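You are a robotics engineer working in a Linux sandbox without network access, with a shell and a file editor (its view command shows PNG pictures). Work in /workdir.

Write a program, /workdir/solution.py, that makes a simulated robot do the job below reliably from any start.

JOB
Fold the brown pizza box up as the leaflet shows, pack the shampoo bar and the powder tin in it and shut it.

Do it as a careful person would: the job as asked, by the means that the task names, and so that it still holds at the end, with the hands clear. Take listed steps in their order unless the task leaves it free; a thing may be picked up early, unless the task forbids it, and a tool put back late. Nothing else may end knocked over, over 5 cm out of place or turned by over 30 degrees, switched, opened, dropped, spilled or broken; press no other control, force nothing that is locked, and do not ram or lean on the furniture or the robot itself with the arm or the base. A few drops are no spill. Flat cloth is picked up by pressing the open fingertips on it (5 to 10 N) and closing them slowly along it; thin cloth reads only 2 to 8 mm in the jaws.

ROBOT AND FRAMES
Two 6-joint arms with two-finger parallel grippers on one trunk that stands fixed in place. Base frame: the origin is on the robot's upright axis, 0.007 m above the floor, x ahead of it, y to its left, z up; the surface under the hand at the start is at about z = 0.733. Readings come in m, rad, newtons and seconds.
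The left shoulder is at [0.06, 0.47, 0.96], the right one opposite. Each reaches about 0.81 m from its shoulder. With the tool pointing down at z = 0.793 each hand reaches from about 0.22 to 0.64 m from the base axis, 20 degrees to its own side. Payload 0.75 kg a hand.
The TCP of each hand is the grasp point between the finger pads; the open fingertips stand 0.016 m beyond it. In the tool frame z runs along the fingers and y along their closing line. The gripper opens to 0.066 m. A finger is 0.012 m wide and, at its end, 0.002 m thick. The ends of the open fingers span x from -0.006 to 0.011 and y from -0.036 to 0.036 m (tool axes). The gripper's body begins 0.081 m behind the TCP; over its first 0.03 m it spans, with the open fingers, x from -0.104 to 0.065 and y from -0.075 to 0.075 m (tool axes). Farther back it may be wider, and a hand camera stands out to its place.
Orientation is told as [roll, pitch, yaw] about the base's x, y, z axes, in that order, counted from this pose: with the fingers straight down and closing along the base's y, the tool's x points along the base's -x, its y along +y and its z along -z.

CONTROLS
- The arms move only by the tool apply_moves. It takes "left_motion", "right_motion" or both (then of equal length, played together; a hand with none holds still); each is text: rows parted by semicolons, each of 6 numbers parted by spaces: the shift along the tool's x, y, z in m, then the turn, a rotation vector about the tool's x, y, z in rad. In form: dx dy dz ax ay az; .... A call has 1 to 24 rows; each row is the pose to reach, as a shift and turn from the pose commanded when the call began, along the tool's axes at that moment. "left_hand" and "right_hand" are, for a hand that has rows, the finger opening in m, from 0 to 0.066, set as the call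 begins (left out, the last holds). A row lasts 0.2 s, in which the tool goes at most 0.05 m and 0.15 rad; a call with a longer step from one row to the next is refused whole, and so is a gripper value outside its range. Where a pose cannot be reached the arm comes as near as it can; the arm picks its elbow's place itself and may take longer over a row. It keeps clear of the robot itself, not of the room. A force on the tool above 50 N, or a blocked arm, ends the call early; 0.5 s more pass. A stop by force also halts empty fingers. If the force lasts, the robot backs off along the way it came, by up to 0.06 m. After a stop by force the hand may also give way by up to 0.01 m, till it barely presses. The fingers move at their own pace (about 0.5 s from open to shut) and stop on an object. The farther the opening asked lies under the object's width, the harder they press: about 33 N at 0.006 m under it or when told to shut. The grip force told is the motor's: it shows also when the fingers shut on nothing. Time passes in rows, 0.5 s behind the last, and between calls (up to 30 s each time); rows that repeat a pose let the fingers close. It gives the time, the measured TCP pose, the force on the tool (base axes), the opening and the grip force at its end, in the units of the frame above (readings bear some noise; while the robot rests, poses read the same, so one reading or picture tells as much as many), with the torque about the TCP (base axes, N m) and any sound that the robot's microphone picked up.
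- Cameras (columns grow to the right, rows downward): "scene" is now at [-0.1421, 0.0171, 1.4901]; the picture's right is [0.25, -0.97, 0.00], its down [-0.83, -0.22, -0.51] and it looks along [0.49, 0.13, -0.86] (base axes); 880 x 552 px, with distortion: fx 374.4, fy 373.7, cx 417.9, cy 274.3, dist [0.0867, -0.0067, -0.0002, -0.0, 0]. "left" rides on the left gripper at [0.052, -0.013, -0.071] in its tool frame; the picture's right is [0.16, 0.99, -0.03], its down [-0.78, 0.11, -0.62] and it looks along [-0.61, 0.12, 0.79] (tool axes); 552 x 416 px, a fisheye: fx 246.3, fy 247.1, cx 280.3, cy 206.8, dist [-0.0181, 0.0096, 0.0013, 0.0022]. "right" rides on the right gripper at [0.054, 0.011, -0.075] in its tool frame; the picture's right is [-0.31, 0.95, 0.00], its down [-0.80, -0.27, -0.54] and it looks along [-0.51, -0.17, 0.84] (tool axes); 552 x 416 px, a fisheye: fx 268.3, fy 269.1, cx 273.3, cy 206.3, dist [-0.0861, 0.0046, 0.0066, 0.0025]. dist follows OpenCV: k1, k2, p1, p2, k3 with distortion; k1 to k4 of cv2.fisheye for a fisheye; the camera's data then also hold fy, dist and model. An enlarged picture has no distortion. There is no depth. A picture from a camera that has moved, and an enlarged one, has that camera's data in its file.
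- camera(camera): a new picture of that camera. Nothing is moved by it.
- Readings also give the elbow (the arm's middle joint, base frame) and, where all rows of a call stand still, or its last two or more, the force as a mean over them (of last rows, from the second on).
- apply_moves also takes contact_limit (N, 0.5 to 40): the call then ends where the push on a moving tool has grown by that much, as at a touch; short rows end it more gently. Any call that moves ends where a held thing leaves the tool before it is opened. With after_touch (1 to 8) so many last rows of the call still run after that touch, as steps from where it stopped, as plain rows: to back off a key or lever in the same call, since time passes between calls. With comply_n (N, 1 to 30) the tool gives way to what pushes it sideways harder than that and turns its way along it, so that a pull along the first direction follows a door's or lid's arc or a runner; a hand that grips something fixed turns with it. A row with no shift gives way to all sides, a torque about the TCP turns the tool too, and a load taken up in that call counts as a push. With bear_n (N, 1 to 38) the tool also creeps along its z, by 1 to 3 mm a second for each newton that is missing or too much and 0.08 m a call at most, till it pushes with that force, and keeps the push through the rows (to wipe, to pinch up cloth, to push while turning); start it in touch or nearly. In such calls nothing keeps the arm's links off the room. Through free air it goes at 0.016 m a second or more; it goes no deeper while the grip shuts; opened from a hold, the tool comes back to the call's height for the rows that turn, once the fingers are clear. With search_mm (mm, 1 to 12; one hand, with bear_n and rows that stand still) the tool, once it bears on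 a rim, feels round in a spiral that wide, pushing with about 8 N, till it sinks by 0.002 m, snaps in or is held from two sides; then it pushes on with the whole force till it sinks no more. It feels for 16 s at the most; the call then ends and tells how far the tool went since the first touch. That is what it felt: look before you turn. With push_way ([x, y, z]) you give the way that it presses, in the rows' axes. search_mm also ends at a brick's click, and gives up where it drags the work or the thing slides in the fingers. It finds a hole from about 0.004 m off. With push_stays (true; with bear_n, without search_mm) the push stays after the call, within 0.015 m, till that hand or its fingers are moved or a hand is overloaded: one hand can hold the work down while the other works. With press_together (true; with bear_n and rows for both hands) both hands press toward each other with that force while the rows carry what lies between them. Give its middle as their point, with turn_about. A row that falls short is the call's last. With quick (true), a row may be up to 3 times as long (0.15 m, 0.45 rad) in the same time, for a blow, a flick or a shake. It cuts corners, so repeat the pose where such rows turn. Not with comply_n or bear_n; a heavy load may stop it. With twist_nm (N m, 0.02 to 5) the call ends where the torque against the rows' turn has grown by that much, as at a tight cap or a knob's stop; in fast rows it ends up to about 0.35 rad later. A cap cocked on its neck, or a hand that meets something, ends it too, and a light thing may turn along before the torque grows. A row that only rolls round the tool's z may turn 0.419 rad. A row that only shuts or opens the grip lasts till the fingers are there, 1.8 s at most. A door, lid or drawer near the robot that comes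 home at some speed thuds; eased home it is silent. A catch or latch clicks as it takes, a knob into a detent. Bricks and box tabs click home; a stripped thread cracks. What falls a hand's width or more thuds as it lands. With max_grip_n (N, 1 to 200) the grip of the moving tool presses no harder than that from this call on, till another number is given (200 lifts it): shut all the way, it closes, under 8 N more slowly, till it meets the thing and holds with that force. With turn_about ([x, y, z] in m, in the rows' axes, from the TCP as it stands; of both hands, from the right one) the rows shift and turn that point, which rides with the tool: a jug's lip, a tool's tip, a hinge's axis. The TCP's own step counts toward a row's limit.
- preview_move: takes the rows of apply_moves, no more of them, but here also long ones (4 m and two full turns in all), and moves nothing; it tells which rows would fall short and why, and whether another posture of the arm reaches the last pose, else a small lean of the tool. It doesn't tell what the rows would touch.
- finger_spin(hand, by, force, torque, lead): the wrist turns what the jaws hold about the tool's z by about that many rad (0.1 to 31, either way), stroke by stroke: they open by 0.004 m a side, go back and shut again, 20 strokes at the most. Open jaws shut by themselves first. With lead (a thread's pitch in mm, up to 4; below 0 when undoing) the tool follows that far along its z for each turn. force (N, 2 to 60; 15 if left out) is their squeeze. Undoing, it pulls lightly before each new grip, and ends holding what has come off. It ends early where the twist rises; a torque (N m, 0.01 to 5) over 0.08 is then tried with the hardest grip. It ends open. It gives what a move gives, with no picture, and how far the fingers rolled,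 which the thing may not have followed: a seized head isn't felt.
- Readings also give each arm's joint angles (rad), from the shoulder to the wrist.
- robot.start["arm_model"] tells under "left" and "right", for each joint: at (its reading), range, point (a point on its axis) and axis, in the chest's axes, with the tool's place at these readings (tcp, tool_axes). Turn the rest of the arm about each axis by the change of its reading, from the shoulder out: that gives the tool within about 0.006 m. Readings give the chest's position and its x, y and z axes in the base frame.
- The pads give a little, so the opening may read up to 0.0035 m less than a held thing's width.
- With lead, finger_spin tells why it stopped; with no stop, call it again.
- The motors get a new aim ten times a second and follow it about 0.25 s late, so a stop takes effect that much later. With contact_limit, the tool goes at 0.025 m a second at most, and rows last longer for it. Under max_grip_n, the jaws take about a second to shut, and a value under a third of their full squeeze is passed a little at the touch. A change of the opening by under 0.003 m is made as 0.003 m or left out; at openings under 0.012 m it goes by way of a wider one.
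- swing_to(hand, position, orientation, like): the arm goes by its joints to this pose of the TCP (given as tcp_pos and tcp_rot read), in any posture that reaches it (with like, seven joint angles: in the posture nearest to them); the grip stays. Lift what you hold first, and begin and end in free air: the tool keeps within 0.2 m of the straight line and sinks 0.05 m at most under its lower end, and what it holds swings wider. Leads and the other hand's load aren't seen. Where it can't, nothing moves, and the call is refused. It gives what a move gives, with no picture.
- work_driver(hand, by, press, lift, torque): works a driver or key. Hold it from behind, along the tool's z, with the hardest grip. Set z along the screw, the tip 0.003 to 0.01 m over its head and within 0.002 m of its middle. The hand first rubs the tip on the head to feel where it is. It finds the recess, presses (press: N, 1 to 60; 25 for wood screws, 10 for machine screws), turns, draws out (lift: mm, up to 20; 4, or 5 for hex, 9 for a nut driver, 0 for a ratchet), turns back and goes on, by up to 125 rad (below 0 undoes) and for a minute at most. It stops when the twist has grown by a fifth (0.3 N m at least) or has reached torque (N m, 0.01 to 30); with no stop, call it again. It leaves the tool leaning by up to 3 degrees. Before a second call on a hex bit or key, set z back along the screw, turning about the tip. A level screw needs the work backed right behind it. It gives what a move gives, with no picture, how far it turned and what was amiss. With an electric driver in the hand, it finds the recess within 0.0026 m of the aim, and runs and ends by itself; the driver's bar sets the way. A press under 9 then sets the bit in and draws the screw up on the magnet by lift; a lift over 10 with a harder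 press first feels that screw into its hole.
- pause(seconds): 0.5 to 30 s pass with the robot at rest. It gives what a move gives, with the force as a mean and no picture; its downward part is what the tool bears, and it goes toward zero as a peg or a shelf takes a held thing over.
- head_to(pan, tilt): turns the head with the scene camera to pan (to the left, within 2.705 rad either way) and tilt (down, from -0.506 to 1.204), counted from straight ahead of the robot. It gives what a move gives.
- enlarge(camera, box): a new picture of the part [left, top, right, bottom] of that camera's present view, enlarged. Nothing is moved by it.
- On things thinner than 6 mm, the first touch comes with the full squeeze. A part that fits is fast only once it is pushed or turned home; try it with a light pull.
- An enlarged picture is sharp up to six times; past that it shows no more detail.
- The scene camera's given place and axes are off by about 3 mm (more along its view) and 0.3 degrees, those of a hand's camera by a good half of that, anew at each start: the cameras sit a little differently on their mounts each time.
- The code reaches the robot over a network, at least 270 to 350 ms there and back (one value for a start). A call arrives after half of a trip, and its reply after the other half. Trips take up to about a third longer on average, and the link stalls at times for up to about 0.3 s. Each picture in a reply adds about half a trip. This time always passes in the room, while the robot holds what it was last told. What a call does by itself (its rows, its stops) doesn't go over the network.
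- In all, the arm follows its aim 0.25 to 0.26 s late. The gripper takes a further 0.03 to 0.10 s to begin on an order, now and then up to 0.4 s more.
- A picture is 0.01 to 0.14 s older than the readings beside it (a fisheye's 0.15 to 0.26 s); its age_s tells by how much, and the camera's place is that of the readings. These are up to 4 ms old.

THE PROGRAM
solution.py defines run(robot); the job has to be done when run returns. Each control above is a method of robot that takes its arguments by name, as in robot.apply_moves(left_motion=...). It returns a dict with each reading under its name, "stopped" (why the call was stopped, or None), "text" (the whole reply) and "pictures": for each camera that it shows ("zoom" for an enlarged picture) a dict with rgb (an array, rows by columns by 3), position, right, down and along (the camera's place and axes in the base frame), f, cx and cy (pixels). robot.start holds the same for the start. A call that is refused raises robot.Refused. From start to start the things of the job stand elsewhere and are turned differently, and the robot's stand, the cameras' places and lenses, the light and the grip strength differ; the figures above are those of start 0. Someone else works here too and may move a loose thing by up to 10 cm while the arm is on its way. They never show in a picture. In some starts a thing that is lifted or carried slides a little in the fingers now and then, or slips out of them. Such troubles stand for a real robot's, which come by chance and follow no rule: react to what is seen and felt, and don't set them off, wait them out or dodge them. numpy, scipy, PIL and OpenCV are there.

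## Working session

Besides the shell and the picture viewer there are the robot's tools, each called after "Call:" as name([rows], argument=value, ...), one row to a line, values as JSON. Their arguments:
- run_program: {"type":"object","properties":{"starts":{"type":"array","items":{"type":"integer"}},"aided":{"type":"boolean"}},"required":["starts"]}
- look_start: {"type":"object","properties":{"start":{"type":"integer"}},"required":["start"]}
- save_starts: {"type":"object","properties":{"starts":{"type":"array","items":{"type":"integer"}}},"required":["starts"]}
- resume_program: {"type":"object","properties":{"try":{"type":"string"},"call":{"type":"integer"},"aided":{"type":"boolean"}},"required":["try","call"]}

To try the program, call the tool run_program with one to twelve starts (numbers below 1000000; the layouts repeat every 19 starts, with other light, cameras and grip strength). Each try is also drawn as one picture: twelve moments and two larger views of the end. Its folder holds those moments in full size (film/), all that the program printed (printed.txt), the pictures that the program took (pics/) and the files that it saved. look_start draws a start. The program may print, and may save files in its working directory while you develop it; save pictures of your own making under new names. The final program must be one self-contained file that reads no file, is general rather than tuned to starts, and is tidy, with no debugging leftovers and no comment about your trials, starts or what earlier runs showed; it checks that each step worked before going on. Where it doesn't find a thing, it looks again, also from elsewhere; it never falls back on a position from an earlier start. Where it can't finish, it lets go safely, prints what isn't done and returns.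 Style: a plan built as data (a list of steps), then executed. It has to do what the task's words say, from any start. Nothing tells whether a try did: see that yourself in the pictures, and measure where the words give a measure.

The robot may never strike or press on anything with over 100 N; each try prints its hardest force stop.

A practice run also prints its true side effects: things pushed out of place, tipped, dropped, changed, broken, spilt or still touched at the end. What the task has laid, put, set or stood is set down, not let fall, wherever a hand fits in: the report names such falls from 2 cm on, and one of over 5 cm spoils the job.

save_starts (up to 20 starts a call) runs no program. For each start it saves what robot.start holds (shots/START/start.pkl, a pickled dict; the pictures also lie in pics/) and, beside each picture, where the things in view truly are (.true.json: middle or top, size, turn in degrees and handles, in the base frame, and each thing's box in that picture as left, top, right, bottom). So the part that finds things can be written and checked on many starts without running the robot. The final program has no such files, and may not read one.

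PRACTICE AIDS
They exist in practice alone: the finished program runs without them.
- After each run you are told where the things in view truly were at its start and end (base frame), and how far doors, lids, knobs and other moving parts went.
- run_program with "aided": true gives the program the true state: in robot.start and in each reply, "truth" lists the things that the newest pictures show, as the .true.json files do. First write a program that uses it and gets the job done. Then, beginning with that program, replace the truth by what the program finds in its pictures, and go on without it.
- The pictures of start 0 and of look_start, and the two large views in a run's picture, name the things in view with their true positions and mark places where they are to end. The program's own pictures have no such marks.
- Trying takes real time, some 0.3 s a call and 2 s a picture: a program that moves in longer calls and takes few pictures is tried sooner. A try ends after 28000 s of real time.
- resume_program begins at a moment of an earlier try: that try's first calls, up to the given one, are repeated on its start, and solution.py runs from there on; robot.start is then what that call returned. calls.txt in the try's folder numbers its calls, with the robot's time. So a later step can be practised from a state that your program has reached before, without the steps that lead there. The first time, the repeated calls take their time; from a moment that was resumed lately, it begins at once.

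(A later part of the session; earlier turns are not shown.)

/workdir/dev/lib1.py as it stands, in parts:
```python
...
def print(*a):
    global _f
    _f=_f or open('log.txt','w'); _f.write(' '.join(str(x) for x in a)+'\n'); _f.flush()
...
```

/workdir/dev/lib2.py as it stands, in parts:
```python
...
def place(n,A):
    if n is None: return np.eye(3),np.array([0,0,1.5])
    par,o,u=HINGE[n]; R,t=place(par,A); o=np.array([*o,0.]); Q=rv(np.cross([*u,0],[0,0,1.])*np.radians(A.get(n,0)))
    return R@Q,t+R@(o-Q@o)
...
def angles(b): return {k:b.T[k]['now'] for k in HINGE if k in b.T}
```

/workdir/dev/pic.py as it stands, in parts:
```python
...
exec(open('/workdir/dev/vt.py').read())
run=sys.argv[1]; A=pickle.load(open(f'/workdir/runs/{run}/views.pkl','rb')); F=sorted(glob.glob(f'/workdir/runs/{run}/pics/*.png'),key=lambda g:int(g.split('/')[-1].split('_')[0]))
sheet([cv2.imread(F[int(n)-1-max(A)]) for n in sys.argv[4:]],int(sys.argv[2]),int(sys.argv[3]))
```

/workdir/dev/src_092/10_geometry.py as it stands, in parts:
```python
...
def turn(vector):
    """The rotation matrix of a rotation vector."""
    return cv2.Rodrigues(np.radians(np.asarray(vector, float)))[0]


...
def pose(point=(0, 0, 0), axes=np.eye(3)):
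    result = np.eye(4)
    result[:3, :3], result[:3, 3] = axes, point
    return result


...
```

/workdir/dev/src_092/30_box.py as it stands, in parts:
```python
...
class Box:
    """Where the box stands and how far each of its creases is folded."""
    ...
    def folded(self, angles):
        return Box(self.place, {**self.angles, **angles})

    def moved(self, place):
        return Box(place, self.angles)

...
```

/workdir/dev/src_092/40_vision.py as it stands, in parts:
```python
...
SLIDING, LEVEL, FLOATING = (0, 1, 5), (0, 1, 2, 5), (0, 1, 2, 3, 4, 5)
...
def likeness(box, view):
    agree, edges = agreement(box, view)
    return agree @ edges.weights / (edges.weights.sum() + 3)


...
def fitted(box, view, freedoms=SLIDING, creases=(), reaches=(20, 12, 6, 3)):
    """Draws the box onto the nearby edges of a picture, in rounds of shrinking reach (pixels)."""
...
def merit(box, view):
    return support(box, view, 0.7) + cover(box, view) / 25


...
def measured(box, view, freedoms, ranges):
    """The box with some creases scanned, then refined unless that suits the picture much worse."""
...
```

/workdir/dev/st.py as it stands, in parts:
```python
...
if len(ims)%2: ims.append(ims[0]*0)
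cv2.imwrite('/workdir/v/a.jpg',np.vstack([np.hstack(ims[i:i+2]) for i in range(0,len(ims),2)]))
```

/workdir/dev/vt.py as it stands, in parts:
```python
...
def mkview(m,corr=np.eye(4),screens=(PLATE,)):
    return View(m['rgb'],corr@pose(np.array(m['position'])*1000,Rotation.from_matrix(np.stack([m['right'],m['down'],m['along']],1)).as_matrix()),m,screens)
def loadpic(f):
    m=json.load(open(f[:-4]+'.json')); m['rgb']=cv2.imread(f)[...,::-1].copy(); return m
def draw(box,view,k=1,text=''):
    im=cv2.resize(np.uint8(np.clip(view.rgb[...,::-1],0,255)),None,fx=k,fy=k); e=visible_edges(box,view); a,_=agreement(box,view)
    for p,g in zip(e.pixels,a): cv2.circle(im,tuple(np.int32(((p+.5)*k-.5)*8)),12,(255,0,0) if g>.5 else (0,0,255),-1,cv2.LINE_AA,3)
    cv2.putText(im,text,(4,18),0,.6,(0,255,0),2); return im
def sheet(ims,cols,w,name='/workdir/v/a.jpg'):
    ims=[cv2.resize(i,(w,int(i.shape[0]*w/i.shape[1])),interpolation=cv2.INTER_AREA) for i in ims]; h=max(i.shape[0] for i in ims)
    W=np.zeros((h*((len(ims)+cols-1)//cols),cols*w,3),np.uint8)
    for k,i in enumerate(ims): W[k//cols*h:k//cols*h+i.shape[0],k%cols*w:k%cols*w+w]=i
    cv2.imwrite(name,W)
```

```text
truly, at the start (base frame, m): brown pizza box middle [0.406, -0.24, 0.737], turned 165.0 degrees; shampoo bar middle [0.451, 0.083, 0.749], turned -129.0 degrees; brown pizza box inside top [0.406, -0.242, 0.739], turned 165.0 degrees; powder tin middle [0.372, 0.098, 0.751], turned 11.0 degrees; goods tray middle [0.41, 0.085, 0.742], turned 104.0 degrees; brown pizza box left back ear middle [0.482, -0.365, 0.737], turned to 0.0 degrees (shut 90.0, open 0.0); brown pizza box right front ear middle [0.332, -0.113, 0.737], turned to -0.0 degrees (shut 90.0, open 0.0); brown pizza box inner wall middle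 [0.448, -0.091, 0.737], turned to 0.0 degrees (shut 90.0, open 0.0); brown pizza box back wall middle [0.38, -0.337, 0.737], turned to -0.0 degrees (shut 90.0, open 0.0); brown pizza box left lid wing middle [0.445, -0.458, 0.737], turned to 0.0 degrees (shut 90.0, open 0.0); brown pizza box wall top middle [0.441, -0.117, 0.737], turned to -0.0 degrees (shut 90.0, open 0.0); leaflet middle [0.66, -0.246, 0.869], turned -94.0 degrees; brown pizza box left side middle [0.508, -0.268, 0.737], turned to -0.0 degrees (shut 90.0, open 0.0); brown pizza box lid middle [0.354, -0.429, 0.737], turned to 0.0 degrees (shut 90.0, open 0.0); brown pizza box front wall middle [0.433, -0.143, 0.737], turned to -0.0 degrees (shut 90.0, open 0.0); brown pizza box right back ear middle [0.278, -0.309, 0.737], turned to 0.0 degrees (shut 90.0, open 0.0)
truly, at the end (base frame, m): brown pizza box middle [0.368, -0.093, 0.737], turned -177.0 degrees; shampoo bar middle [0.342, -0.086, 0.749], turned -87.0 degrees; brown pizza box inside top [0.368, -0.094, 0.739], turned -177.0 degrees; powder tin middle [0.398, -0.102, 0.75], turned -76.0 degrees; checked towel middle [0.577, 0.333, 0.769], its own corners [[0.487, 0.31, 0.741], [0.562, 0.235, 0.749], [0.685, 0.429, 0.819], [0.535, 0.28, 0.788]], 19% lying open; laundry tub middle [0.559, 0.308, 0.782], turned -88.0 degrees; brown pizza box right back ear middle [0.318, -0.169, 0.762], turned to 89.4 degrees (shut 90.0, open 0.0); brown pizza box back wall middle [0.372, -0.17, 0.762], turned to 87.6 degrees (shut 90.0, open 0.0)
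truly, parts that move: brown pizza box left back ear turns from 90 (shut) to 0 (open) degrees: 0 at the start, -25.2 to 153.6 on the way, 89.4 at the end; brown pizza box right front ear turns from 90 (shut) to 0 (open) degrees: -0 at the start, -11.7 to 151.4 on the way, 89.6 at the end; brown pizza box inner wall turns from 90 (shut) to 0 (open) degrees: 0 at the start, 0 to 110 on the way, 84.7 at the end; brown pizza box back wall turns from 90 (shut) to 0 (open) degrees: -0 at the start, -2.3 to 90.6 on the way, 87.6 at the end; brown pizza box left lid wing turns from 90 (shut) to 0 (open) degrees: 0 at the start, -0.5 to 166.1 on the way, 95 at the end; brown pizza box wall top turns from 90 (shut) to 0 (open) degrees: -0 at the start, -0.1 to 97.7 on the way, 94.5 at the end; brown pizza box left side turns from 90 (shut) to 0 (open) degrees: -0 at the start, -0 to 144.5 on the way, 89.8 at the end; brown pizza box lid turns from 90 (shut) to 0 (open) degrees: 0 at the start, -2.7 to 95.1 on the way, 95.1 at the end
Trying to crease the far wing: the check did not pass.
The box is folded, packed and shut.

start 108: the program ran to its end; ended at 1393 s after 682 calls; force stops 0; side effects: none; picture: runs/093_start108/film.png
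truly, at the start (base frame, m): brown pizza box middle [0.384, -0.126, 0.735], turned 172.0 degrees; shampoo bar middle [0.375, 0.154, 0.748], turned -99.0 degrees; brown pizza box inside top [0.384, -0.127, 0.736], turned 172.0 degrees; powder tin middle [0.428, 0.234, 0.746], turned -122.0 degrees; brown pizza box right side middle [0.279, -0.111, 0.735], turned to -0.0 degrees (shut 90.0, open 0.0); brown pizza box right back ear middle [0.266, -0.211, 0.735], turned to 0.0 degrees (shut 90.0, open 0.0); brown pizza box back wall middle [0.37, -0.226, 0.735], turned to -0.0 degrees (shut 90.0, open 0.0); brown pizza box right front ear middle [0.293, -0.01, 0.735], turned to -0.0 degrees (shut 90.0, open 0.0); brown pizza box front wall middle [0.398, -0.026, 0.735], turned to -0.0 degrees (shut 90.0, open 0.0); brown pizza box wall top middle [0.401, 0.001, 0.735], turned to -0.0 degrees (shut 90.0, open 0.0); brown pizza box left side middle [0.489, -0.14, 0.735], turned to -0.0 degrees (shut 90.0, open 0.0); brown pizza box inner wall middle [0.405, 0.028, 0.735], turned to 0.0 degrees (shut 90.0, open 0.0); brown pizza box left back ear middle [0.475, -0.239, 0.735], turned to 0.0 degrees (shut 90.0, open 0.0); brown pizza box left front ear middle [0.502, -0.039, 0.735], turned to -0.0 degrees (shut 90.0, open 0.0); brown pizza box right lid wing middle [0.263, -0.31, 0.735], turned to 0.0 degrees (shut 90.0, open 0.0); brown pizza box lid middle [0.357, -0.32, 0.735], turned to 0.0 degrees (shut 90.0, open 0.0)
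truly, at the end (base frame, m): brown pizza box middle [0.368, -0.046, 0.735], turned -180.0 degrees; brown pizza box inside top [0.368, -0.048, 0.736], turned -180.0 degrees; powder tin middle [0.337, -0.04, 0.746], turned -121.0 degrees; goods tray middle [0.401, 0.205, 0.739], turned -6.0 degrees
truly, parts that move: brown pizza box right side turns from 90 (shut) to 0 (open) degrees: -0 at the start, -0 to 136.2 on the way, 89.5 at the end; brown pizza box right back ear turns from 90 (shut) to 0 (open) degrees: 0 at the start, -4.8 to 154.1 on the way, 89.4 at the end; brown pizza box back wall turns from 90 (shut) to 0 (open) degrees: -0 at the start, -1.8 to 90.6 on the way, 87.5 at the end; brown pizza box right front ear turns from 90 (shut) to 0 (open) degrees: -0 at the start, -4.8 to 150.5 on the way, 89.6 at the end; brown pizza box front wall turns from 90 (shut) to 0 (open) degrees: -0 at the start, -1.5 to 90.7 on the way, 89.4 at the end; brown pizza box wall top turns from 90 (shut) to 0 (open) degrees: -0 at the start, -0.1 to 99 on the way, 90.7 at the end; brown pizza box left side turns from 90 (shut) to 0 (open) degrees: -0 at the start, -0 to 142.1 on the way, 89.6 at the end; brown pizza box inner wall turns from 90 (shut) to 0 (open) degrees: 0 at the start, 0 to 112 on the way, 88.4 at the end
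The box is folded, packed and shut.

start 109: the program ran to its end; ended at 1513 s after 754 calls; force stops 0; side effects: none; picture: runs/093_start109/film.png
truly, at the start (base frame, m): brown pizza box middle [0.416, -0.165, 0.749], turned 177.0 degrees; shampoo bar middle [0.34, 0.171, 0.762], turned -86.0 degrees; brown pizza box inside top [0.416, -0.167, 0.751], turned 177.0 degrees; powder tin middle [0.467, 0.171, 0.762], turned -63.0 degrees; brown pizza box right side middle [0.311, -0.159, 0.749], turned to -0.0 degrees (shut 90.0, open 0.0); brown pizza box right back ear middle [0.305, -0.259, 0.749], turned to 0.0 degrees (shut 90.0, open 0.0); brown pizza box back wall middle [0.41, -0.265, 0.749], turned to -0.0 degrees (shut 90.0, open 0.0); brown pizza box right lid wing middle [0.31, -0.358, 0.749], turned to 0.0 degrees (shut 90.0, open 0.0); brown pizza box front wall middle [0.422, -0.064, 0.749], turned to -0.0 degrees (shut 90.0, open 0.0); brown pizza box lid middle [0.405, -0.361, 0.749], turned to 0.0 degrees (shut 90.0, open 0.0); brown pizza box right front ear middle [0.316, -0.057, 0.749], turned to -0.0 degrees (shut 90.0, open 0.0); brown pizza box left side middle [0.522, -0.171, 0.749], turned to -0.0 degrees (shut 90.0, open 0.0); brown pizza box left back ear middle [0.516, -0.271, 0.749], turned to 0.0 degrees (shut 90.0, open 0.0); brown pizza box wall top middle [0.423, -0.037, 0.749], turned to -0.0 degrees (shut 90.0, open 0.0); goods tray middle [0.406, 0.175, 0.754], turned -96.0 degrees; brown pizza box inner wall middle [0.425, -0.01, 0.749], turned to 0.0 degrees (shut 90.0, open 0.0)
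truly, at the end (base frame, m): brown pizza box middle [0.372, 0.006, 0.749], turned -178.0 degrees; shampoo bar middle [0.4, 0.021, 0.761], turned -88.0 degrees; brown pizza box inside top [0.372, 0.004, 0.751], turned -178.0 degrees; powder tin middle [0.342, 0.011, 0.761], turned -61.0 degrees; laundry tub middle [0.556, 0.41, 0.792], turned -86.0 degrees; checked towel middle [0.58, 0.435, 0.78], its own corners [[0.49, 0.414, 0.753], [0.564, 0.35, 0.753], [0.68, 0.524, 0.852], [0.532, 0.37, 0.788]], 20% lying open; goods tray middle [0.405, 0.176, 0.754], turned -96.0 degrees
truly, parts that move: brown pizza box right side turns from 90 (shut) to 0 (open) degrees: -0 at the start, -0 to 141 on the way, 89.8 at the end; brown pizza box right back ear turns from 90 (shut) to 0 (open) degrees: 0 at the start, -14.4 to 154.2 on the way, 89.4 at the end; brown pizza box back wall turns from 90 (shut) to 0 (open) degrees: -0 at the start, -2.1 to 90.5 on the way, 87.5 at the end; brown pizza box right lid wing turns from 90 (shut) to 0 (open) degrees: 0 at the start, 0 to 165.4 on the way, 90.9 at the end; brown pizza box front wall turns from 90 (shut) to 0 (open) degrees: -0 at the start, -2.1 to 90.8 on the way, 89.4 at the end; brown pizza box lid turns from 90 (shut) to 0 (open) degrees: 0 at the start, -0.3 to 95.2 on the way, 95.1 at the end; brown pizza box right front ear turns from 90 (shut) to 0 (open) degrees: -0 at the start, -14.5 to 149.5 on the way, 89.6 at the end; brown pizza box left side turns from 90 (shut) to 0 (open) degrees: -0 at the start, -0 to 139.3 on the way, 89.8 at the end
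Trying to shut the lid: the flap does not go in.
The box is folded, packed and shut.

start 110: the program ran to its end; ended at 1615 s after 811 calls; force stops 0; side effects: none; picture: runs/093_start110/film.png
truly, at the start (base frame, m): brown pizza box middle [0.413, -0.088, 0.733], turned -178.0 degrees; shampoo bar middle [0.457, 0.24, 0.745], turned 7.0 degrees; brown pizza box inside top [0.413, -0.089, 0.734], turned -178.0 degrees; powder tin middle [0.378, 0.234, 0.746], turned 151.0 degrees; brown pizza box right side middle [0.308, -0.091, 0.733], turned to -0.0 degrees (shut 90.0, open 0.0); goods tray middle [0.425, 0.244, 0.737], turned 74.0 degrees; brown pizza box right front ear middle [0.304, 0.011, 0.733], turned to -0.0 degrees (shut 90.0, open 0.0); brown pizza box right back ear middle [0.311, -0.191, 0.733], turned to 0.0 degrees (shut 90.0, open 0.0); brown pizza box front wall middle [0.41, 0.013, 0.733], turned to -0.0 degrees (shut 90.0, open 0.0); brown pizza box back wall middle [0.417, -0.188, 0.733], turned to -0.0 degrees (shut 90.0, open 0.0); brown pizza box wall top middle [0.409, 0.04, 0.733], turned to -0.0 degrees (shut 90.0, open 0.0); brown pizza box inner wall middle [0.408, 0.067, 0.733], turned to 0.0 degrees (shut 90.0, open 0.0); brown pizza box left side middle [0.519, -0.084, 0.733], turned to -0.0 degrees (shut 90.0, open 0.0); brown pizza box left front ear middle [0.515, 0.018, 0.733], turned to -0.0 degrees (shut 90.0, open 0.0); brown pizza box right lid wing middle [0.325, -0.29, 0.733], turned to 0.0 degrees (shut 90.0, open 0.0); brown pizza box left back ear middle [0.522, -0.184, 0.733], turned to 0.0 degrees (shut 90.0, open 0.0)
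truly, at the end (base frame, m): brown pizza box middle [0.372, -0.037, 0.733], turned -178.0 degrees; brown pizza box inside top [0.373, -0.039, 0.734], turned -178.0 degrees; powder tin middle [0.34, -0.035, 0.745], turned 109.0 degrees; laundry tub middle [0.597, 0.442, 0.774], turned -90.0 degrees; checked towel middle [0.619, 0.464, 0.764], its own corners [[0.514, 0.451, 0.736], [0.584, 0.367, 0.742], [0.75, 0.558, 0.817], [0.548, 0.433, 0.803]], 18% lying open; goods tray middle [0.425, 0.244, 0.737], turned 74.0 degrees
truly, parts that move: brown pizza box right side turns from 90 (shut) to 0 (open) degrees: -0 at the start, -0 to 141.4 on the way, 89.8 at the end; brown pizza box right front ear turns from 90 (shut) to 0 (open) degrees: -0 at the start, -16.1 to 150.3 on the way, 89.6 at the end; brown pizza box right back ear turns from 90 (shut) to 0 (open) degrees: 0 at the start, -16.1 to 153.6 on the way, 89.4 at the end; brown pizza box front wall turns from 90 (shut) to 0 (open) degrees: -0 at the start, -3.8 to 90.8 on the way, 89.4 at the end; brown pizza box back wall turns from 90 (shut) to 0 (open) degrees: -0 at the start, -2.7 to 90.6 on the way, 87.5 at the end; brown pizza box wall top turns from 90 (shut) to 0 (open) degrees: -0 at the start, -0.1 to 98.8 on the way, 94.7 at the end; brown pizza box inner wall turns from 90 (shut) to 0 (open) degrees: 0 at the start, 0 to 114.3 on the way, 84.4 at the end; brown pizza box left side turns from 90 (shut) to 0 (open) degrees: -0 at the start, -0 to 145.8 on the way, 89.8 at the end
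Trying to raise the far side: it does not come off the table.
The box is folded, packed and shut.

start 111: the program ran to its end; ended at 1425 s after 705 calls; force stops 0; side effects: none; picture: runs/093_start111/film.png
truly, at the start (base frame, m): brown pizza box middle [0.402, -0.064, 0.751], turned -156.0 degrees; shampoo bar middle [0.327, 0.215, 0.762], turned -5.0 degrees; brown pizza box inside top [0.402, -0.065, 0.752], turned -156.0 degrees; powder tin middle [0.401, 0.265, 0.763], turned 77.0 degrees; goods tray middle [0.349, 0.238, 0.755], turned -66.0 degrees; brown pizza box right side middle [0.305, -0.107, 0.751], turned to -0.0 degrees (shut 90.0, open 0.0); brown pizza box right front ear middle [0.263, -0.014, 0.751], turned to -0.0 degrees (shut 90.0, open 0.0); brown pizza box right back ear middle [0.347, -0.198, 0.751], turned to 0.0 degrees (shut 90.0, open 0.0); brown pizza box front wall middle [0.36, 0.028, 0.751], turned to -0.0 degrees (shut 90.0, open 0.0); brown pizza box back wall middle [0.443, -0.156, 0.751], turned to -0.0 degrees (shut 90.0, open 0.0); brown pizza box wall top middle [0.349, 0.053, 0.751], turned to -0.0 degrees (shut 90.0, open 0.0); brown pizza box inner wall middle [0.338, 0.078, 0.751], turned to 0.0 degrees (shut 90.0, open 0.0); brown pizza box left side middle [0.498, -0.02, 0.751], turned to -0.0 degrees (shut 90.0, open 0.0); brown pizza box left front ear middle [0.456, 0.073, 0.751], turned to -0.0 degrees (shut 90.0, open 0.0); brown pizza box left back ear middle [0.539, -0.112, 0.751], turned to 0.0 degrees (shut 90.0, open 0.0); brown pizza box right lid wing middle [0.397, -0.285, 0.751], turned to 0.0 degrees (shut 90.0, open 0.0)
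truly, at the end (base frame, m): brown pizza box middle [0.364, -0.047, 0.751], turned -177.0 degrees; brown pizza box inside top [0.364, -0.049, 0.752], turned -177.0 degrees; powder tin middle [0.399, -0.075, 0.763], turned 35.0 degrees; laundry tub middle [0.493, 0.529, 0.791], turned -76.0 degrees; checked towel middle [0.507, 0.557, 0.783], its own corners [[0.422, 0.519, 0.754], [0.506, 0.455, 0.762], [0.611, 0.678, 0.835], [0.441, 0.508, 0.816]], 18% lying open; goods tray middle [0.349, 0.238, 0.755], turned -66.0 degrees
truly, parts that move: brown pizza box right side turns from 90 (shut) to 0 (open) degrees: -0 at the start, -0 to 137.8 on the way, 89.6 at the end; brown pizza box right front ear turns from 90 (shut) to 0 (open) degrees: -0 at the start, -8 to 150.1 on the way, 89.6 at the end; brown pizza box right back ear turns from 90 (shut) to 0 (open) degrees: 0 at the start, -7.9 to 154.4 on the way, 89.4 at the end; brown pizza box front wall turns from 90 (shut) to 0 (open) degrees: -0 at the start, -1.3 to 90.8 on the way, 89.4 at the end; brown pizza box back wall turns from 90 (shut) to 0 (open) degrees: -0 at the start, -2.3 to 90.6 on the way, 87.5 at the end; brown pizza box wall top turns from 90 (shut) to 0 (open) degrees: -0 at the start, -0.1 to 96.9 on the way, 90.8 at the end; brown pizza box inner wall turns from 90 (shut) to 0 (open) degrees: 0 at the start, 0 to 113.2 on the way, 88.4 at the end; brown pizza box left side turns from 90 (shut) to 0 (open) degrees: -0 at the start, -0 to 142.1 on the way, 89.6 at the end
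The box is folded, packed and shut.
```

```bash
cd /workdir && cp -r src dev/src_093 && cp solution.py dev/final_093.py && cat > dev/ends.py <<'E'
# python dev/ends.py run : goods inside + last picture of each start
import cv2,numpy as np,glob,sys,re
rows=[]
for d in sorted(glob.glob(f'/workdir/runs/{sys.argv[1]}_start*'),key=lambda d:int(d.split('start')[1])):
    F=sorted(glob.glob(d+'/pics/*.png'),key=lambda g:int(g.split('/')[-1].split('_')[0]))
    h=max(i for i,f in enumerate(F) if re.search('(left|right).png',f))
    a,b=[cv2.resize(cv2.imread(f),(400,251)) for f in (F[h+2],F[-1])]
    cv2.putText(a,d.split('start')[1],(5,20),0,0.7,(0,0,255),2)
    rows.append(np.hstack([a,b]))
if len(rows)%2: rows.append(rows[0]*0)
cv2.imwrite('/workdir/v/a.jpg',np.vstack([np.hstack(rows[k:k+2]) for k in range(0,len(rows),2)]))
E
python dev/ends.py 093
```

```text
(no output)
```

View /workdir/v/a.jpg

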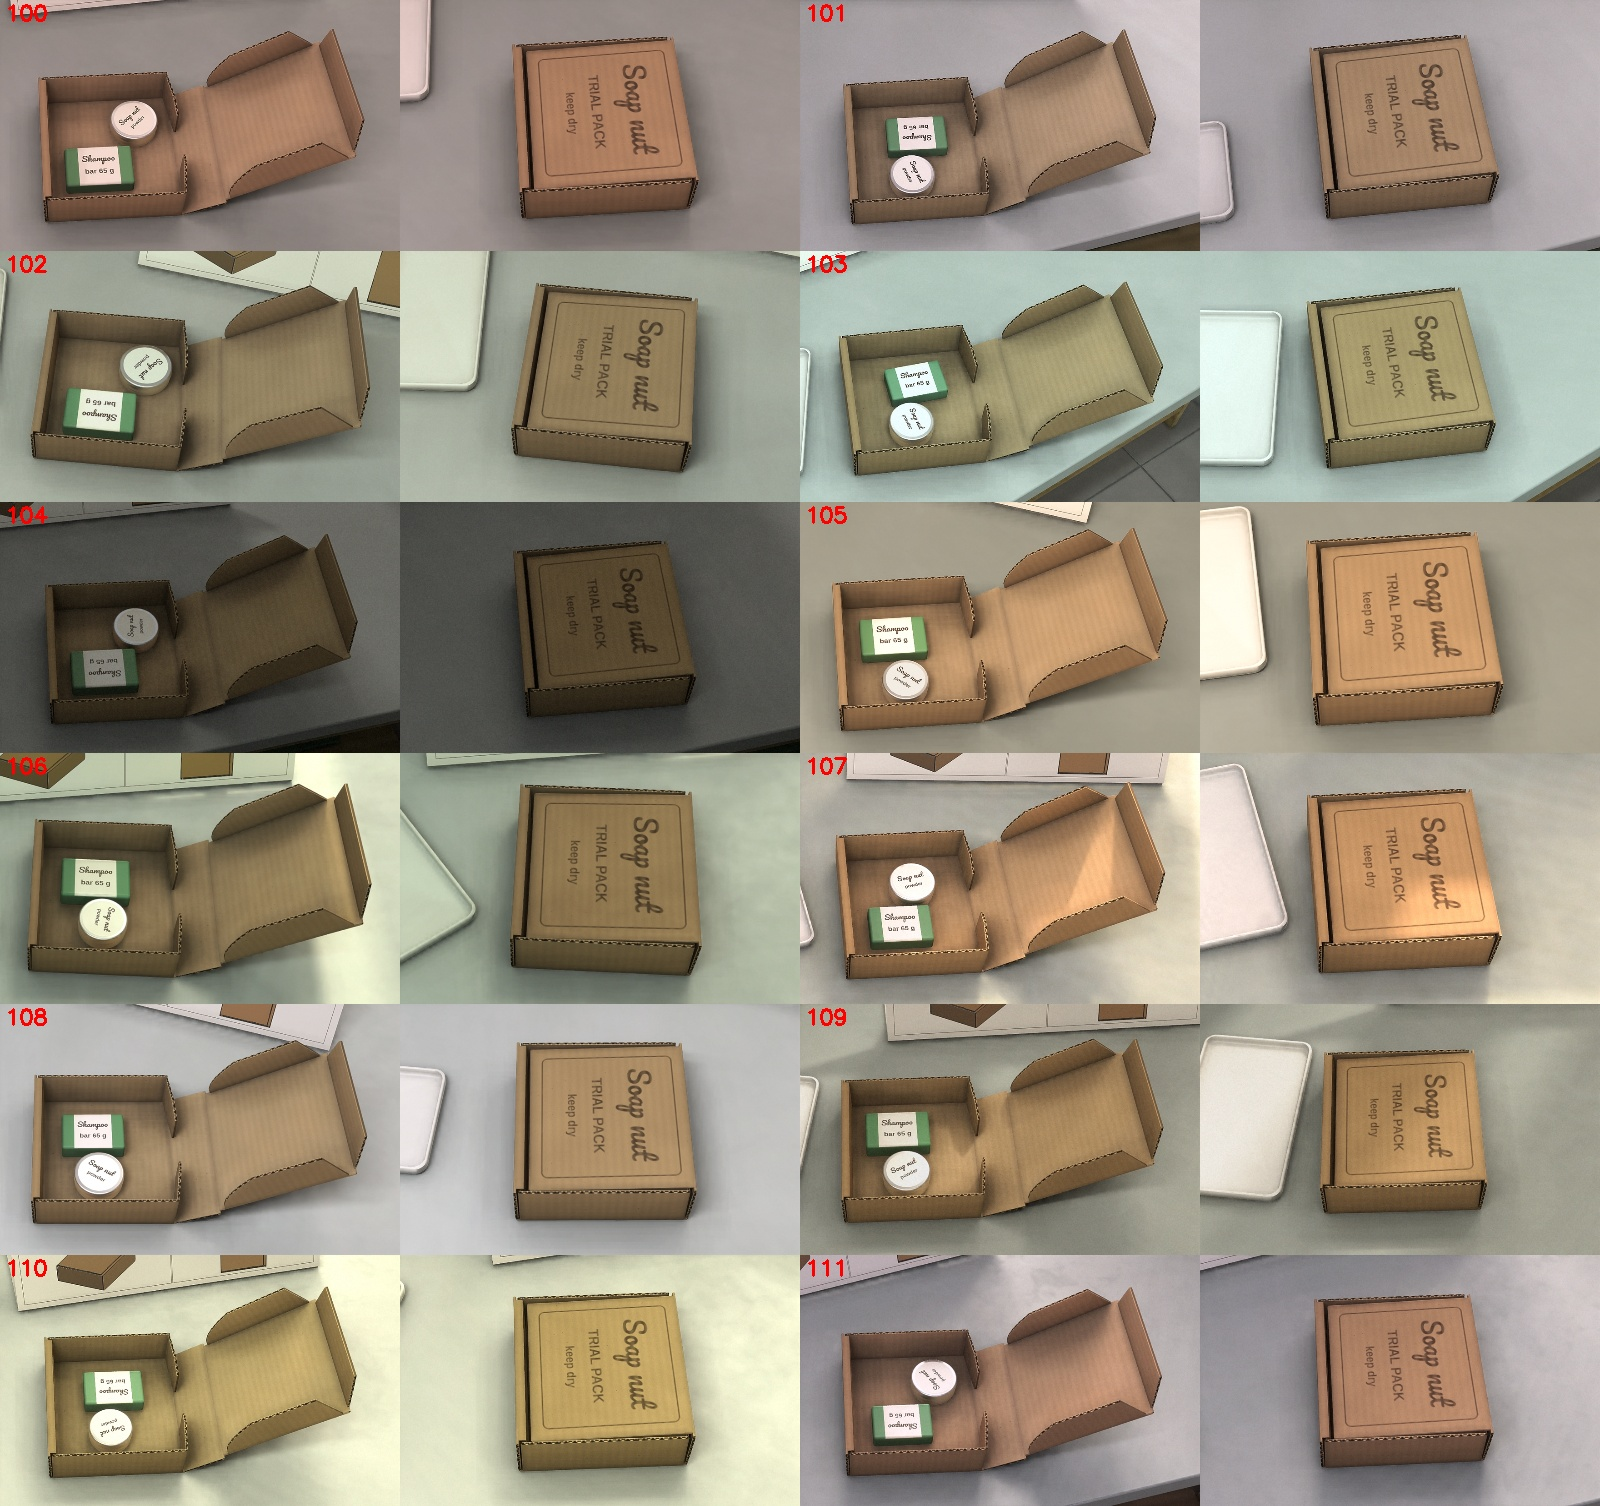

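```bash
cd /workdir && cat > dev/last.py <<'E'
# python dev/last.py run from to cols width
import cv2,numpy as np,glob,sys
d,a,b,c,w=sys.argv[1],*map(int,sys.argv[2:6])
F=sorted(glob.glob(f'/workdir/runs/{d}/pics/*.png'),key=lambda g:int(g.split('/')[-1].split('_')[0]))[a:b or None]
im=[cv2.resize(cv2.imread(f),(w,w*552//880)) for f in F]
for i,f in zip(im,F): cv2.putText(i,f.split('/')[-1][:-4],(5,15),0,0.5,(0,0,255),1)
im+=[im[0]*0]*(-len(im)%c)
cv2.imwrite('/workdir/v/'+(sys.argv[6] if len(sys.argv)>6 else 'a')+'.jpg',np.vstack([np.hstack(im[k:k+c]) for k in range(0,len(im),c)]))
E
python dev/last.py 093_start105 -8 0 4 400 a; python dev/last.py 093_start109 -16 0 4 400 b
```

```text
(no output)
```

View /workdir/v/a.jpg

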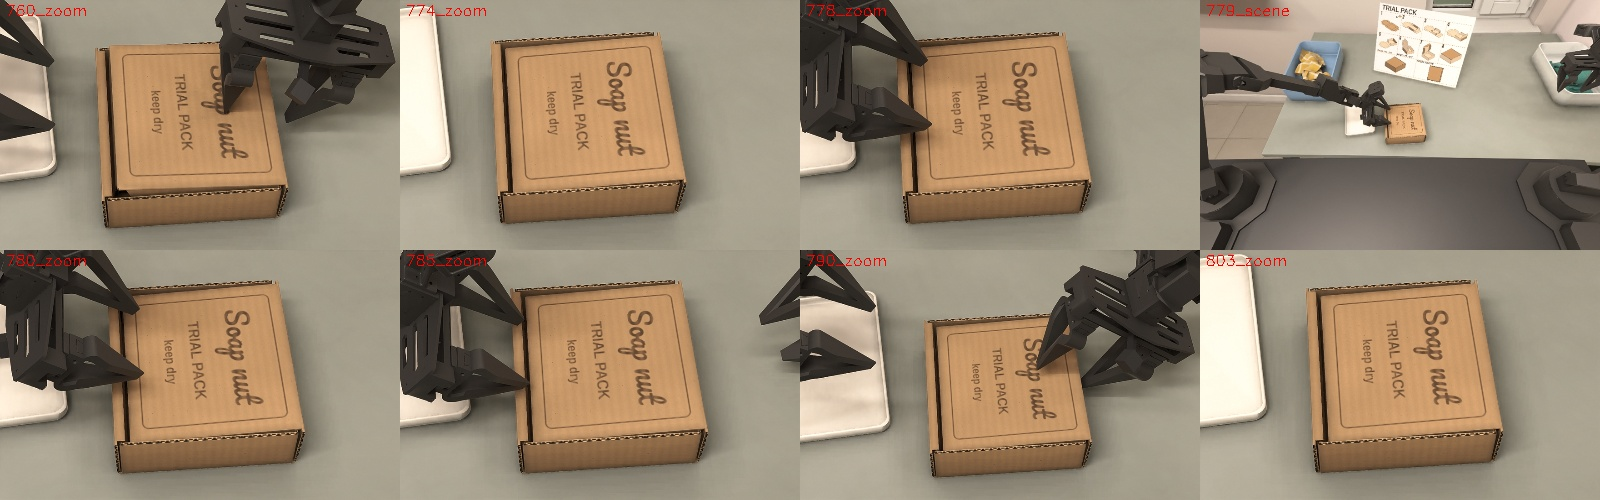

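View /workdir/v/b.jpg

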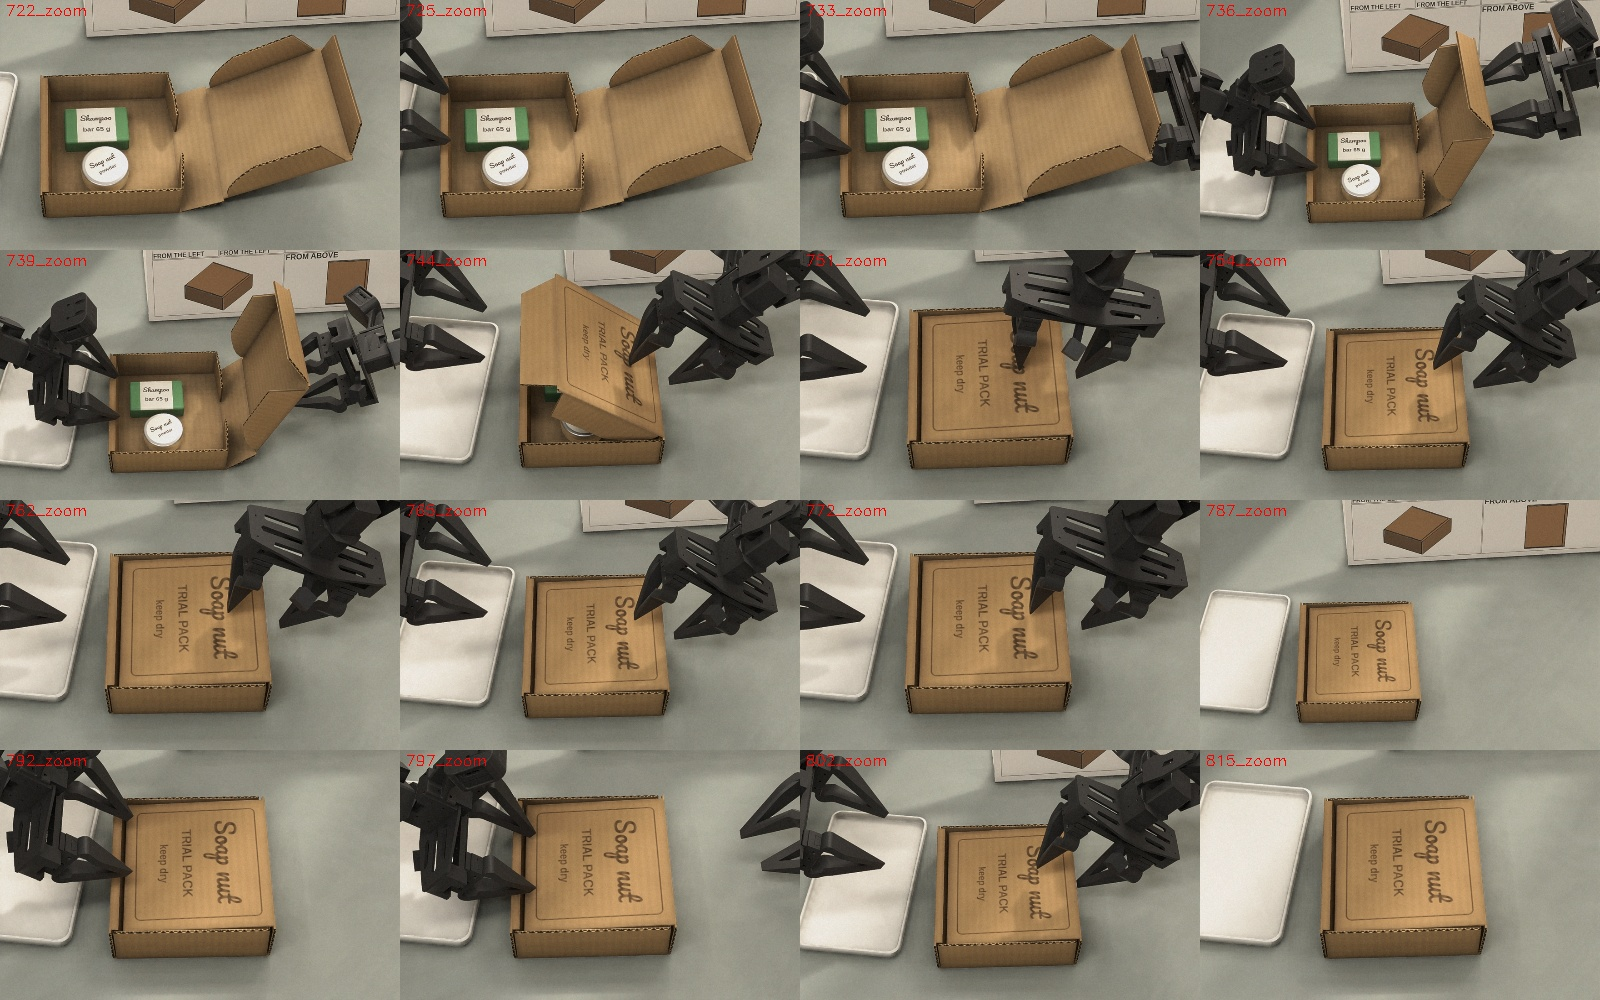

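```bash
cd /workdir && cat dev/vt.py; cat dev/lk.py; cat runs/093_start105/pics/774_zoom.json; ls dev/*.py | tr '\n' ' '
```

```text
import glob,json,pickle,time,sys
exec(''.join(open(f).read() for f in sorted(glob.glob('/workdir/src/*.py'))))
np.set_printoptions(precision=2,suppress=True,linewidth=200)
def mkview(m,corr=np.eye(4),screens=(PLATE,)):
    return View(m['rgb'],corr@pose(np.array(m['position'])*1000,Rotation.from_matrix(np.stack([m['right'],m['down'],m['along']],1)).as_matrix()),m,screens)
def loadpic(f):
    m=json.load(open(f[:-4]+'.json')); m['rgb']=cv2.imread(f)[...,::-1].copy(); return m
def draw(box,view,k=1,text=''):
    im=cv2.resize(np.uint8(np.clip(view.rgb[...,::-1],0,255)),None,fx=k,fy=k); e=visible_edges(box,view); a,_=agreement(box,view)
    for p,g in zip(e.pixels,a): cv2.circle(im,tuple(np.int32(((p+.5)*k-.5)*8)),12,(255,0,0) if g>.5 else (0,0,255),-1,cv2.LINE_AA,3)
    cv2.putText(im,text,(4,18),0,.6,(0,255,0),2); return im
def sheet(ims,cols,w,name='/workdir/v/a.jpg'):
    ims=[cv2.resize(i,(w,int(i.shape[0]*w/i.shape[1])),interpolation=cv2.INTER_AREA) for i in ims]; h=max(i.shape[0] for i in ims)
    W=np.zeros((h*((len(ims)+cols-1)//cols),cols*w,3),np.uint8)
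    for k,i in enumerate(ims): W[k//cols*h:k//cols*h+i.shape[0],k%cols*w:k%cols*w+w]=i
    cv2.imwrite(name,W)
# python dev/lk.py run cols width pic... : pictures with the fitted box drawn in (suffix t: true angles, c: clutter)
exec(open('/workdir/dev/vt.py').read())
def allviews(run): return pickle.load(open(f'/workdir/runs/{run}/views.pkl','rb'))
def getview(run,n):
    A=allviews(run); V=A[n]; f=sorted(glob.glob(f'/workdir/runs/{run}/pics/*.png'),key=lambda g:int(g.split('/')[-1].split('_')[0]))[n-1-max(A)]
    return mkview(loadpic(f),V[0],V[1]),V
if __name__=='__main__':
    ims=[]
    for n in sys.argv[4:]:
        run=sys.argv[1]
        if ':' in n: *r,s,n=n.split(':'); run=(r[0] if r else run.split('_')[0])+'_start'+s
        v,V=getview(run,int(n.strip('tc'))); b=Box(*(V[3] if len(V)>3 else V[2]))
        if 't' in n: b=b.folded(V[5])
        ims.append(draw(b,v,1,f'{run} {n} {likeness(b,v):.2f}'))
        if 'c' in n:
            class J: box=b; clutter=np.empty((0,3)); close_up_around=lambda s,*a,**k:v; level=lambda s,h:b.place[2,3]
            c=clutter(J())
            for u in v.project(c): cv2.circle(ims[-1],tuple(np.int32(u)),1,(0,0,255),-1)
    sheet(ims,int(sys.argv[2]),int(sys.argv[3]))
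{"position": [-0.1344, -0.0, 1.4962], "right": [-0.0004, -1.0, 0.0], "down": [-0.814, 0.0003, -0.5808], "along": [0.5808, -0.0002, -0.814], "f": 2118.3, "cx": 330.7, "cy": 229.6, "age_s": 0.037}dev/cal0.py dev/cal1.py dev/cal2.py dev/cr.py dev/dry.py dev/dry2.py dev/e1.py dev/e10.py dev/e11.py dev/e12.py dev/e13.py dev/e14.py dev/e15.py dev/e16.py dev/e17.py dev/e18.py dev/e19.py dev/e2.py dev/e20.py dev/e21.py dev/e22.py dev/e23.py dev/e24.py dev/e25.py dev/e26.py dev/e27.py dev/e28.py dev/e29.py dev/e3.py dev/e30.py dev/e31.py dev/e32.py dev/e4.py dev/e5.py dev/e6.py dev/e7.py dev/e8.py dev/e9.py dev/ends.py dev/ff.py dev/final_093.py dev/fm.py dev/gt.py dev/id.py dev/id2.py dev/id3.py dev/last.py dev/lay.py dev/lib0.py dev/lib1.py dev/lib2.py dev/lk.py dev/pic.py dev/pry.py dev/pry2.py dev/pt.py dev/redo.py dev/rl.py dev/sc.py dev/sh.py dev/st.py dev/st2.py dev/st3.py dev/t1.py dev/t2.py dev/tail.py dev/vt.py dev/wi.py dev/x1.py dev/x_pry.py dev/x_snap.py 
```

```bash
cd /workdir && for d in runs/08[5-9]_* runs/09[0-2]_*; do [ -f $d/log.txt ] && echo "${d#runs/} $(sed -n '/^S.*shut the lid/,$p' $d/log.txt | grep '^L' | grep flap | sed 's/.*pic\([0-9]*\) err\[[^]]*\]/#\1/; s/ like /~/; s/ cpu.*//; s/flap /f/; s/lid /l/; s/bw /b/' | tr '\n' ' ')"; done | grep '#' | cut -c1-230
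```

```text
087_start38 #143 l61/58 f59/59~0.89 #144 f81/91~0.83 #145 l92/95 b90/88 f68/85~0.88 
087_start40 #158 l61/58 f58/58~0.89 #159 f82/92~0.84 #160 l93/94 b90/88 f66/86~0.83 
087_start41 #167 l57/57 f61/59~0.85 #168 f71/91~0.87 #169 l96/95 b88/88 f67/84~0.89 
087_start44 #152 l58/56 f59/58~0.86 #153 f88/90~0.90 #154 l97/95 b87/88 f67/85~0.88 
087_start45 #149 l60/58 f56/57~0.86 #150 f69/91~0.75 #151 l93/95 b85/88 f67/85~0.86 
087_start47 #180 l60/58 f60/60~0.86 #181 f78/91~0.89 #182 l92/95 b85/88 f71/84~0.88 
087_start52 #145 l61/58 f58/58~0.90 #146 f82/92~0.83 #147 l93/95 b85/88 f72/85~0.89 
087_start54 #160 l59/56 f58/58~0.89 #161 f78/91~0.89 #162 l92/95 b85/88 f73/85~0.87 
087_start58 #150 l61/58 f60/59~0.88 #151 f92/92~0.91 #152 l91/94 b91/88 f68/86~0.89 
087_start74 #160 l58/58 f60/58~0.86 #161 f72/92~0.86 #162 l96/95 b88/88 f67/85~0.81 
087_start75 #149 l61/58 f58/58~0.89 #150 f88/91~0.86 #151 l94/94 b84/88 f83/85~0.88 
087_start76 #140 l62/59 f58/58~0.89 #141 f85/93~0.90 #142 l93/95 b85/88 f79/85~0.89 
092_start42 #141 l61/58 f60/60~0.88 #142 f79/91~0.87 #143 l94/95 b90/88 f63/85~0.88 
092_start43 #141 l60/58 f58/58~0.88 #142 f74/91~0.92 #143 l93/95 b85/88 f80/85~0.88 
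092_start46 #148 l59/56 f58/58~0.87 #149 f80/91~0.85 #150 l92/95 b90/88 f68/85~0.84 
092_start48 #144 l59/56 f57/58~0.88 #145 f78/91~0.89 #146 l92/94 b90/88 f69/85~0.87 
092_start49 #146 l64/60 f57/58~0.88 #147 f77/93~0.89 #148 l92/95 b92/88 f67/85~0.84 
092_start50 #150 l61/57 f59/58~0.90 #151 f98/93~0.93 #152 l91/95 b91/88 f69/85~0.90 
092_start51 #143 l60/58 f58/58~0.87 #144 f78/92~0.86 #145 l95/95 b89/88 f63/85~0.85 
092_start53 #146 l59/56 f59/58~0.88 #147 f92/91~0.85 #148 l98/95 b84/88 f66/85~0.91 
092_start55 #148 l61/58 f60/59~0.87 #149 f96/91~0.91 #150 l97/94 b85/88 f71/85~0.87 
092_start60 #143 l60/58 f59/58~0.89 #144 f73/92~0.88 #145 l93/95 b91/88 f67/84~0.91 
092_start64 #143 l60/57 f56/57~0.86 #144 f91/92~0.88 #145 l96/94 b88/88 f58/85~0.88 
092_start77 #174 l60/56 f60/59~0.89 #175 f72/91~0.90 #176 l91/94 b92/88 f67/85~0.89 
```

```bash
cd /workdir && cat > dev/sh2.py <<'E'
exec(open('/workdir/dev/vt.py').read())
ims=[]
for run,n,c,yaw in (('093_start105',774,(362,-39,746.5),4),('093_start109',787,(370,-6,747.5),2),('093_start109',815,(372,4,747.5),2)):
    v=mkview(loadpic(f'runs/{run}/pics/{n}_zoom.png'))
    b=Box(pose(c,turn(yaw*Z))); b=b.folded({k:90 for k in b.angles if k})
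    t=b.folded({'back wall':87.5,'lid':95,'flap':85})
    t=fitted(fitted(t,v,SLIDING,(),(40,20,12,6,3)),v,LEVEL)
    print(run,n,t.place[:3,3],'true merit',merit(t,v),likeness(t,v))
    print([(a,round(merit(t.folded({'flap':a}),v))) for a in range(-20,100,8)])
    b=fitted(b.moved(t.place),v)
    R={'back wall':(40,90),'lid':(20,100),'flap':(-25,90)}
    for k in range(2):
        b=measured(b,v,SLIDING,R); print({k:round(b.angles[k],1) for k in R},merit(b,v),likeness(b,v))
    ims+=[draw(t,v),draw(b,v)]
sheet(ims,2,700)
E
python dev/sh2.py
```

```text
093_start105 774 [348.89 -27.52 765.54] true merit 1007.2500199245676 0.9194427235349061
[(-20, 872), (-12, 870), (-4, 869), (4, 871), (12, 875), (20, 884), (28, 896), (36, 911), (44, 930), (52, 951), (60, 973), (68, 1012), (76, 1007), (84, 1007), (92, 1007)]
{'back wall': np.float64(90.4), 'lid': np.float64(88.5), 'flap': np.float64(73.7)} 1015.1703064836045 0.8844727584085202
{'back wall': np.float64(91.8), 'lid': np.float64(87.3), 'flap': np.float64(73.6)} 1017.6637149685505 0.9062112635867714
093_start109 787 [366.96   4.64 762.32] true merit 983.473470875367 0.9476644121733787
[(-20, 858), (-12, 856), (-4, 856), (4, 859), (12, 865), (20, 875), (28, 886), (36, 902), (44, 921), (52, 943), (60, 972), (68, 984), (76, 984), (84, 983), (92, 983)]
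{'back wall': np.float64(87.5), 'lid': np.float64(91.3), 'flap': np.float64(69.2)} 990.8135555292533 0.9488531565387012
{'back wall': np.float64(87.4), 'lid': np.float64(93.9), 'flap': np.float64(65.9)} 987.6481736581236 0.9492241102406331
093_start109 815 [367.98   4.71 761.36] true merit 997.6258172072427 0.946796218789036
[(-20, 897), (-12, 896), (-4, 897), (4, 899), (12, 904), (20, 911), (28, 920), (36, 932), (44, 951), (52, 969), (60, 985), (68, 998), (76, 998), (84, 998), (92, 998)]
{'back wall': np.float64(87.5), 'lid': np.float64(91.4), 'flap': np.float64(69.6)} 1005.1474495663556 0.9497626269463472
{'back wall': np.float64(87.5), 'lid': np.float64(91.4), 'flap': np.float64(69.8)} 1005.1578125001582 0.9497858746223821
```

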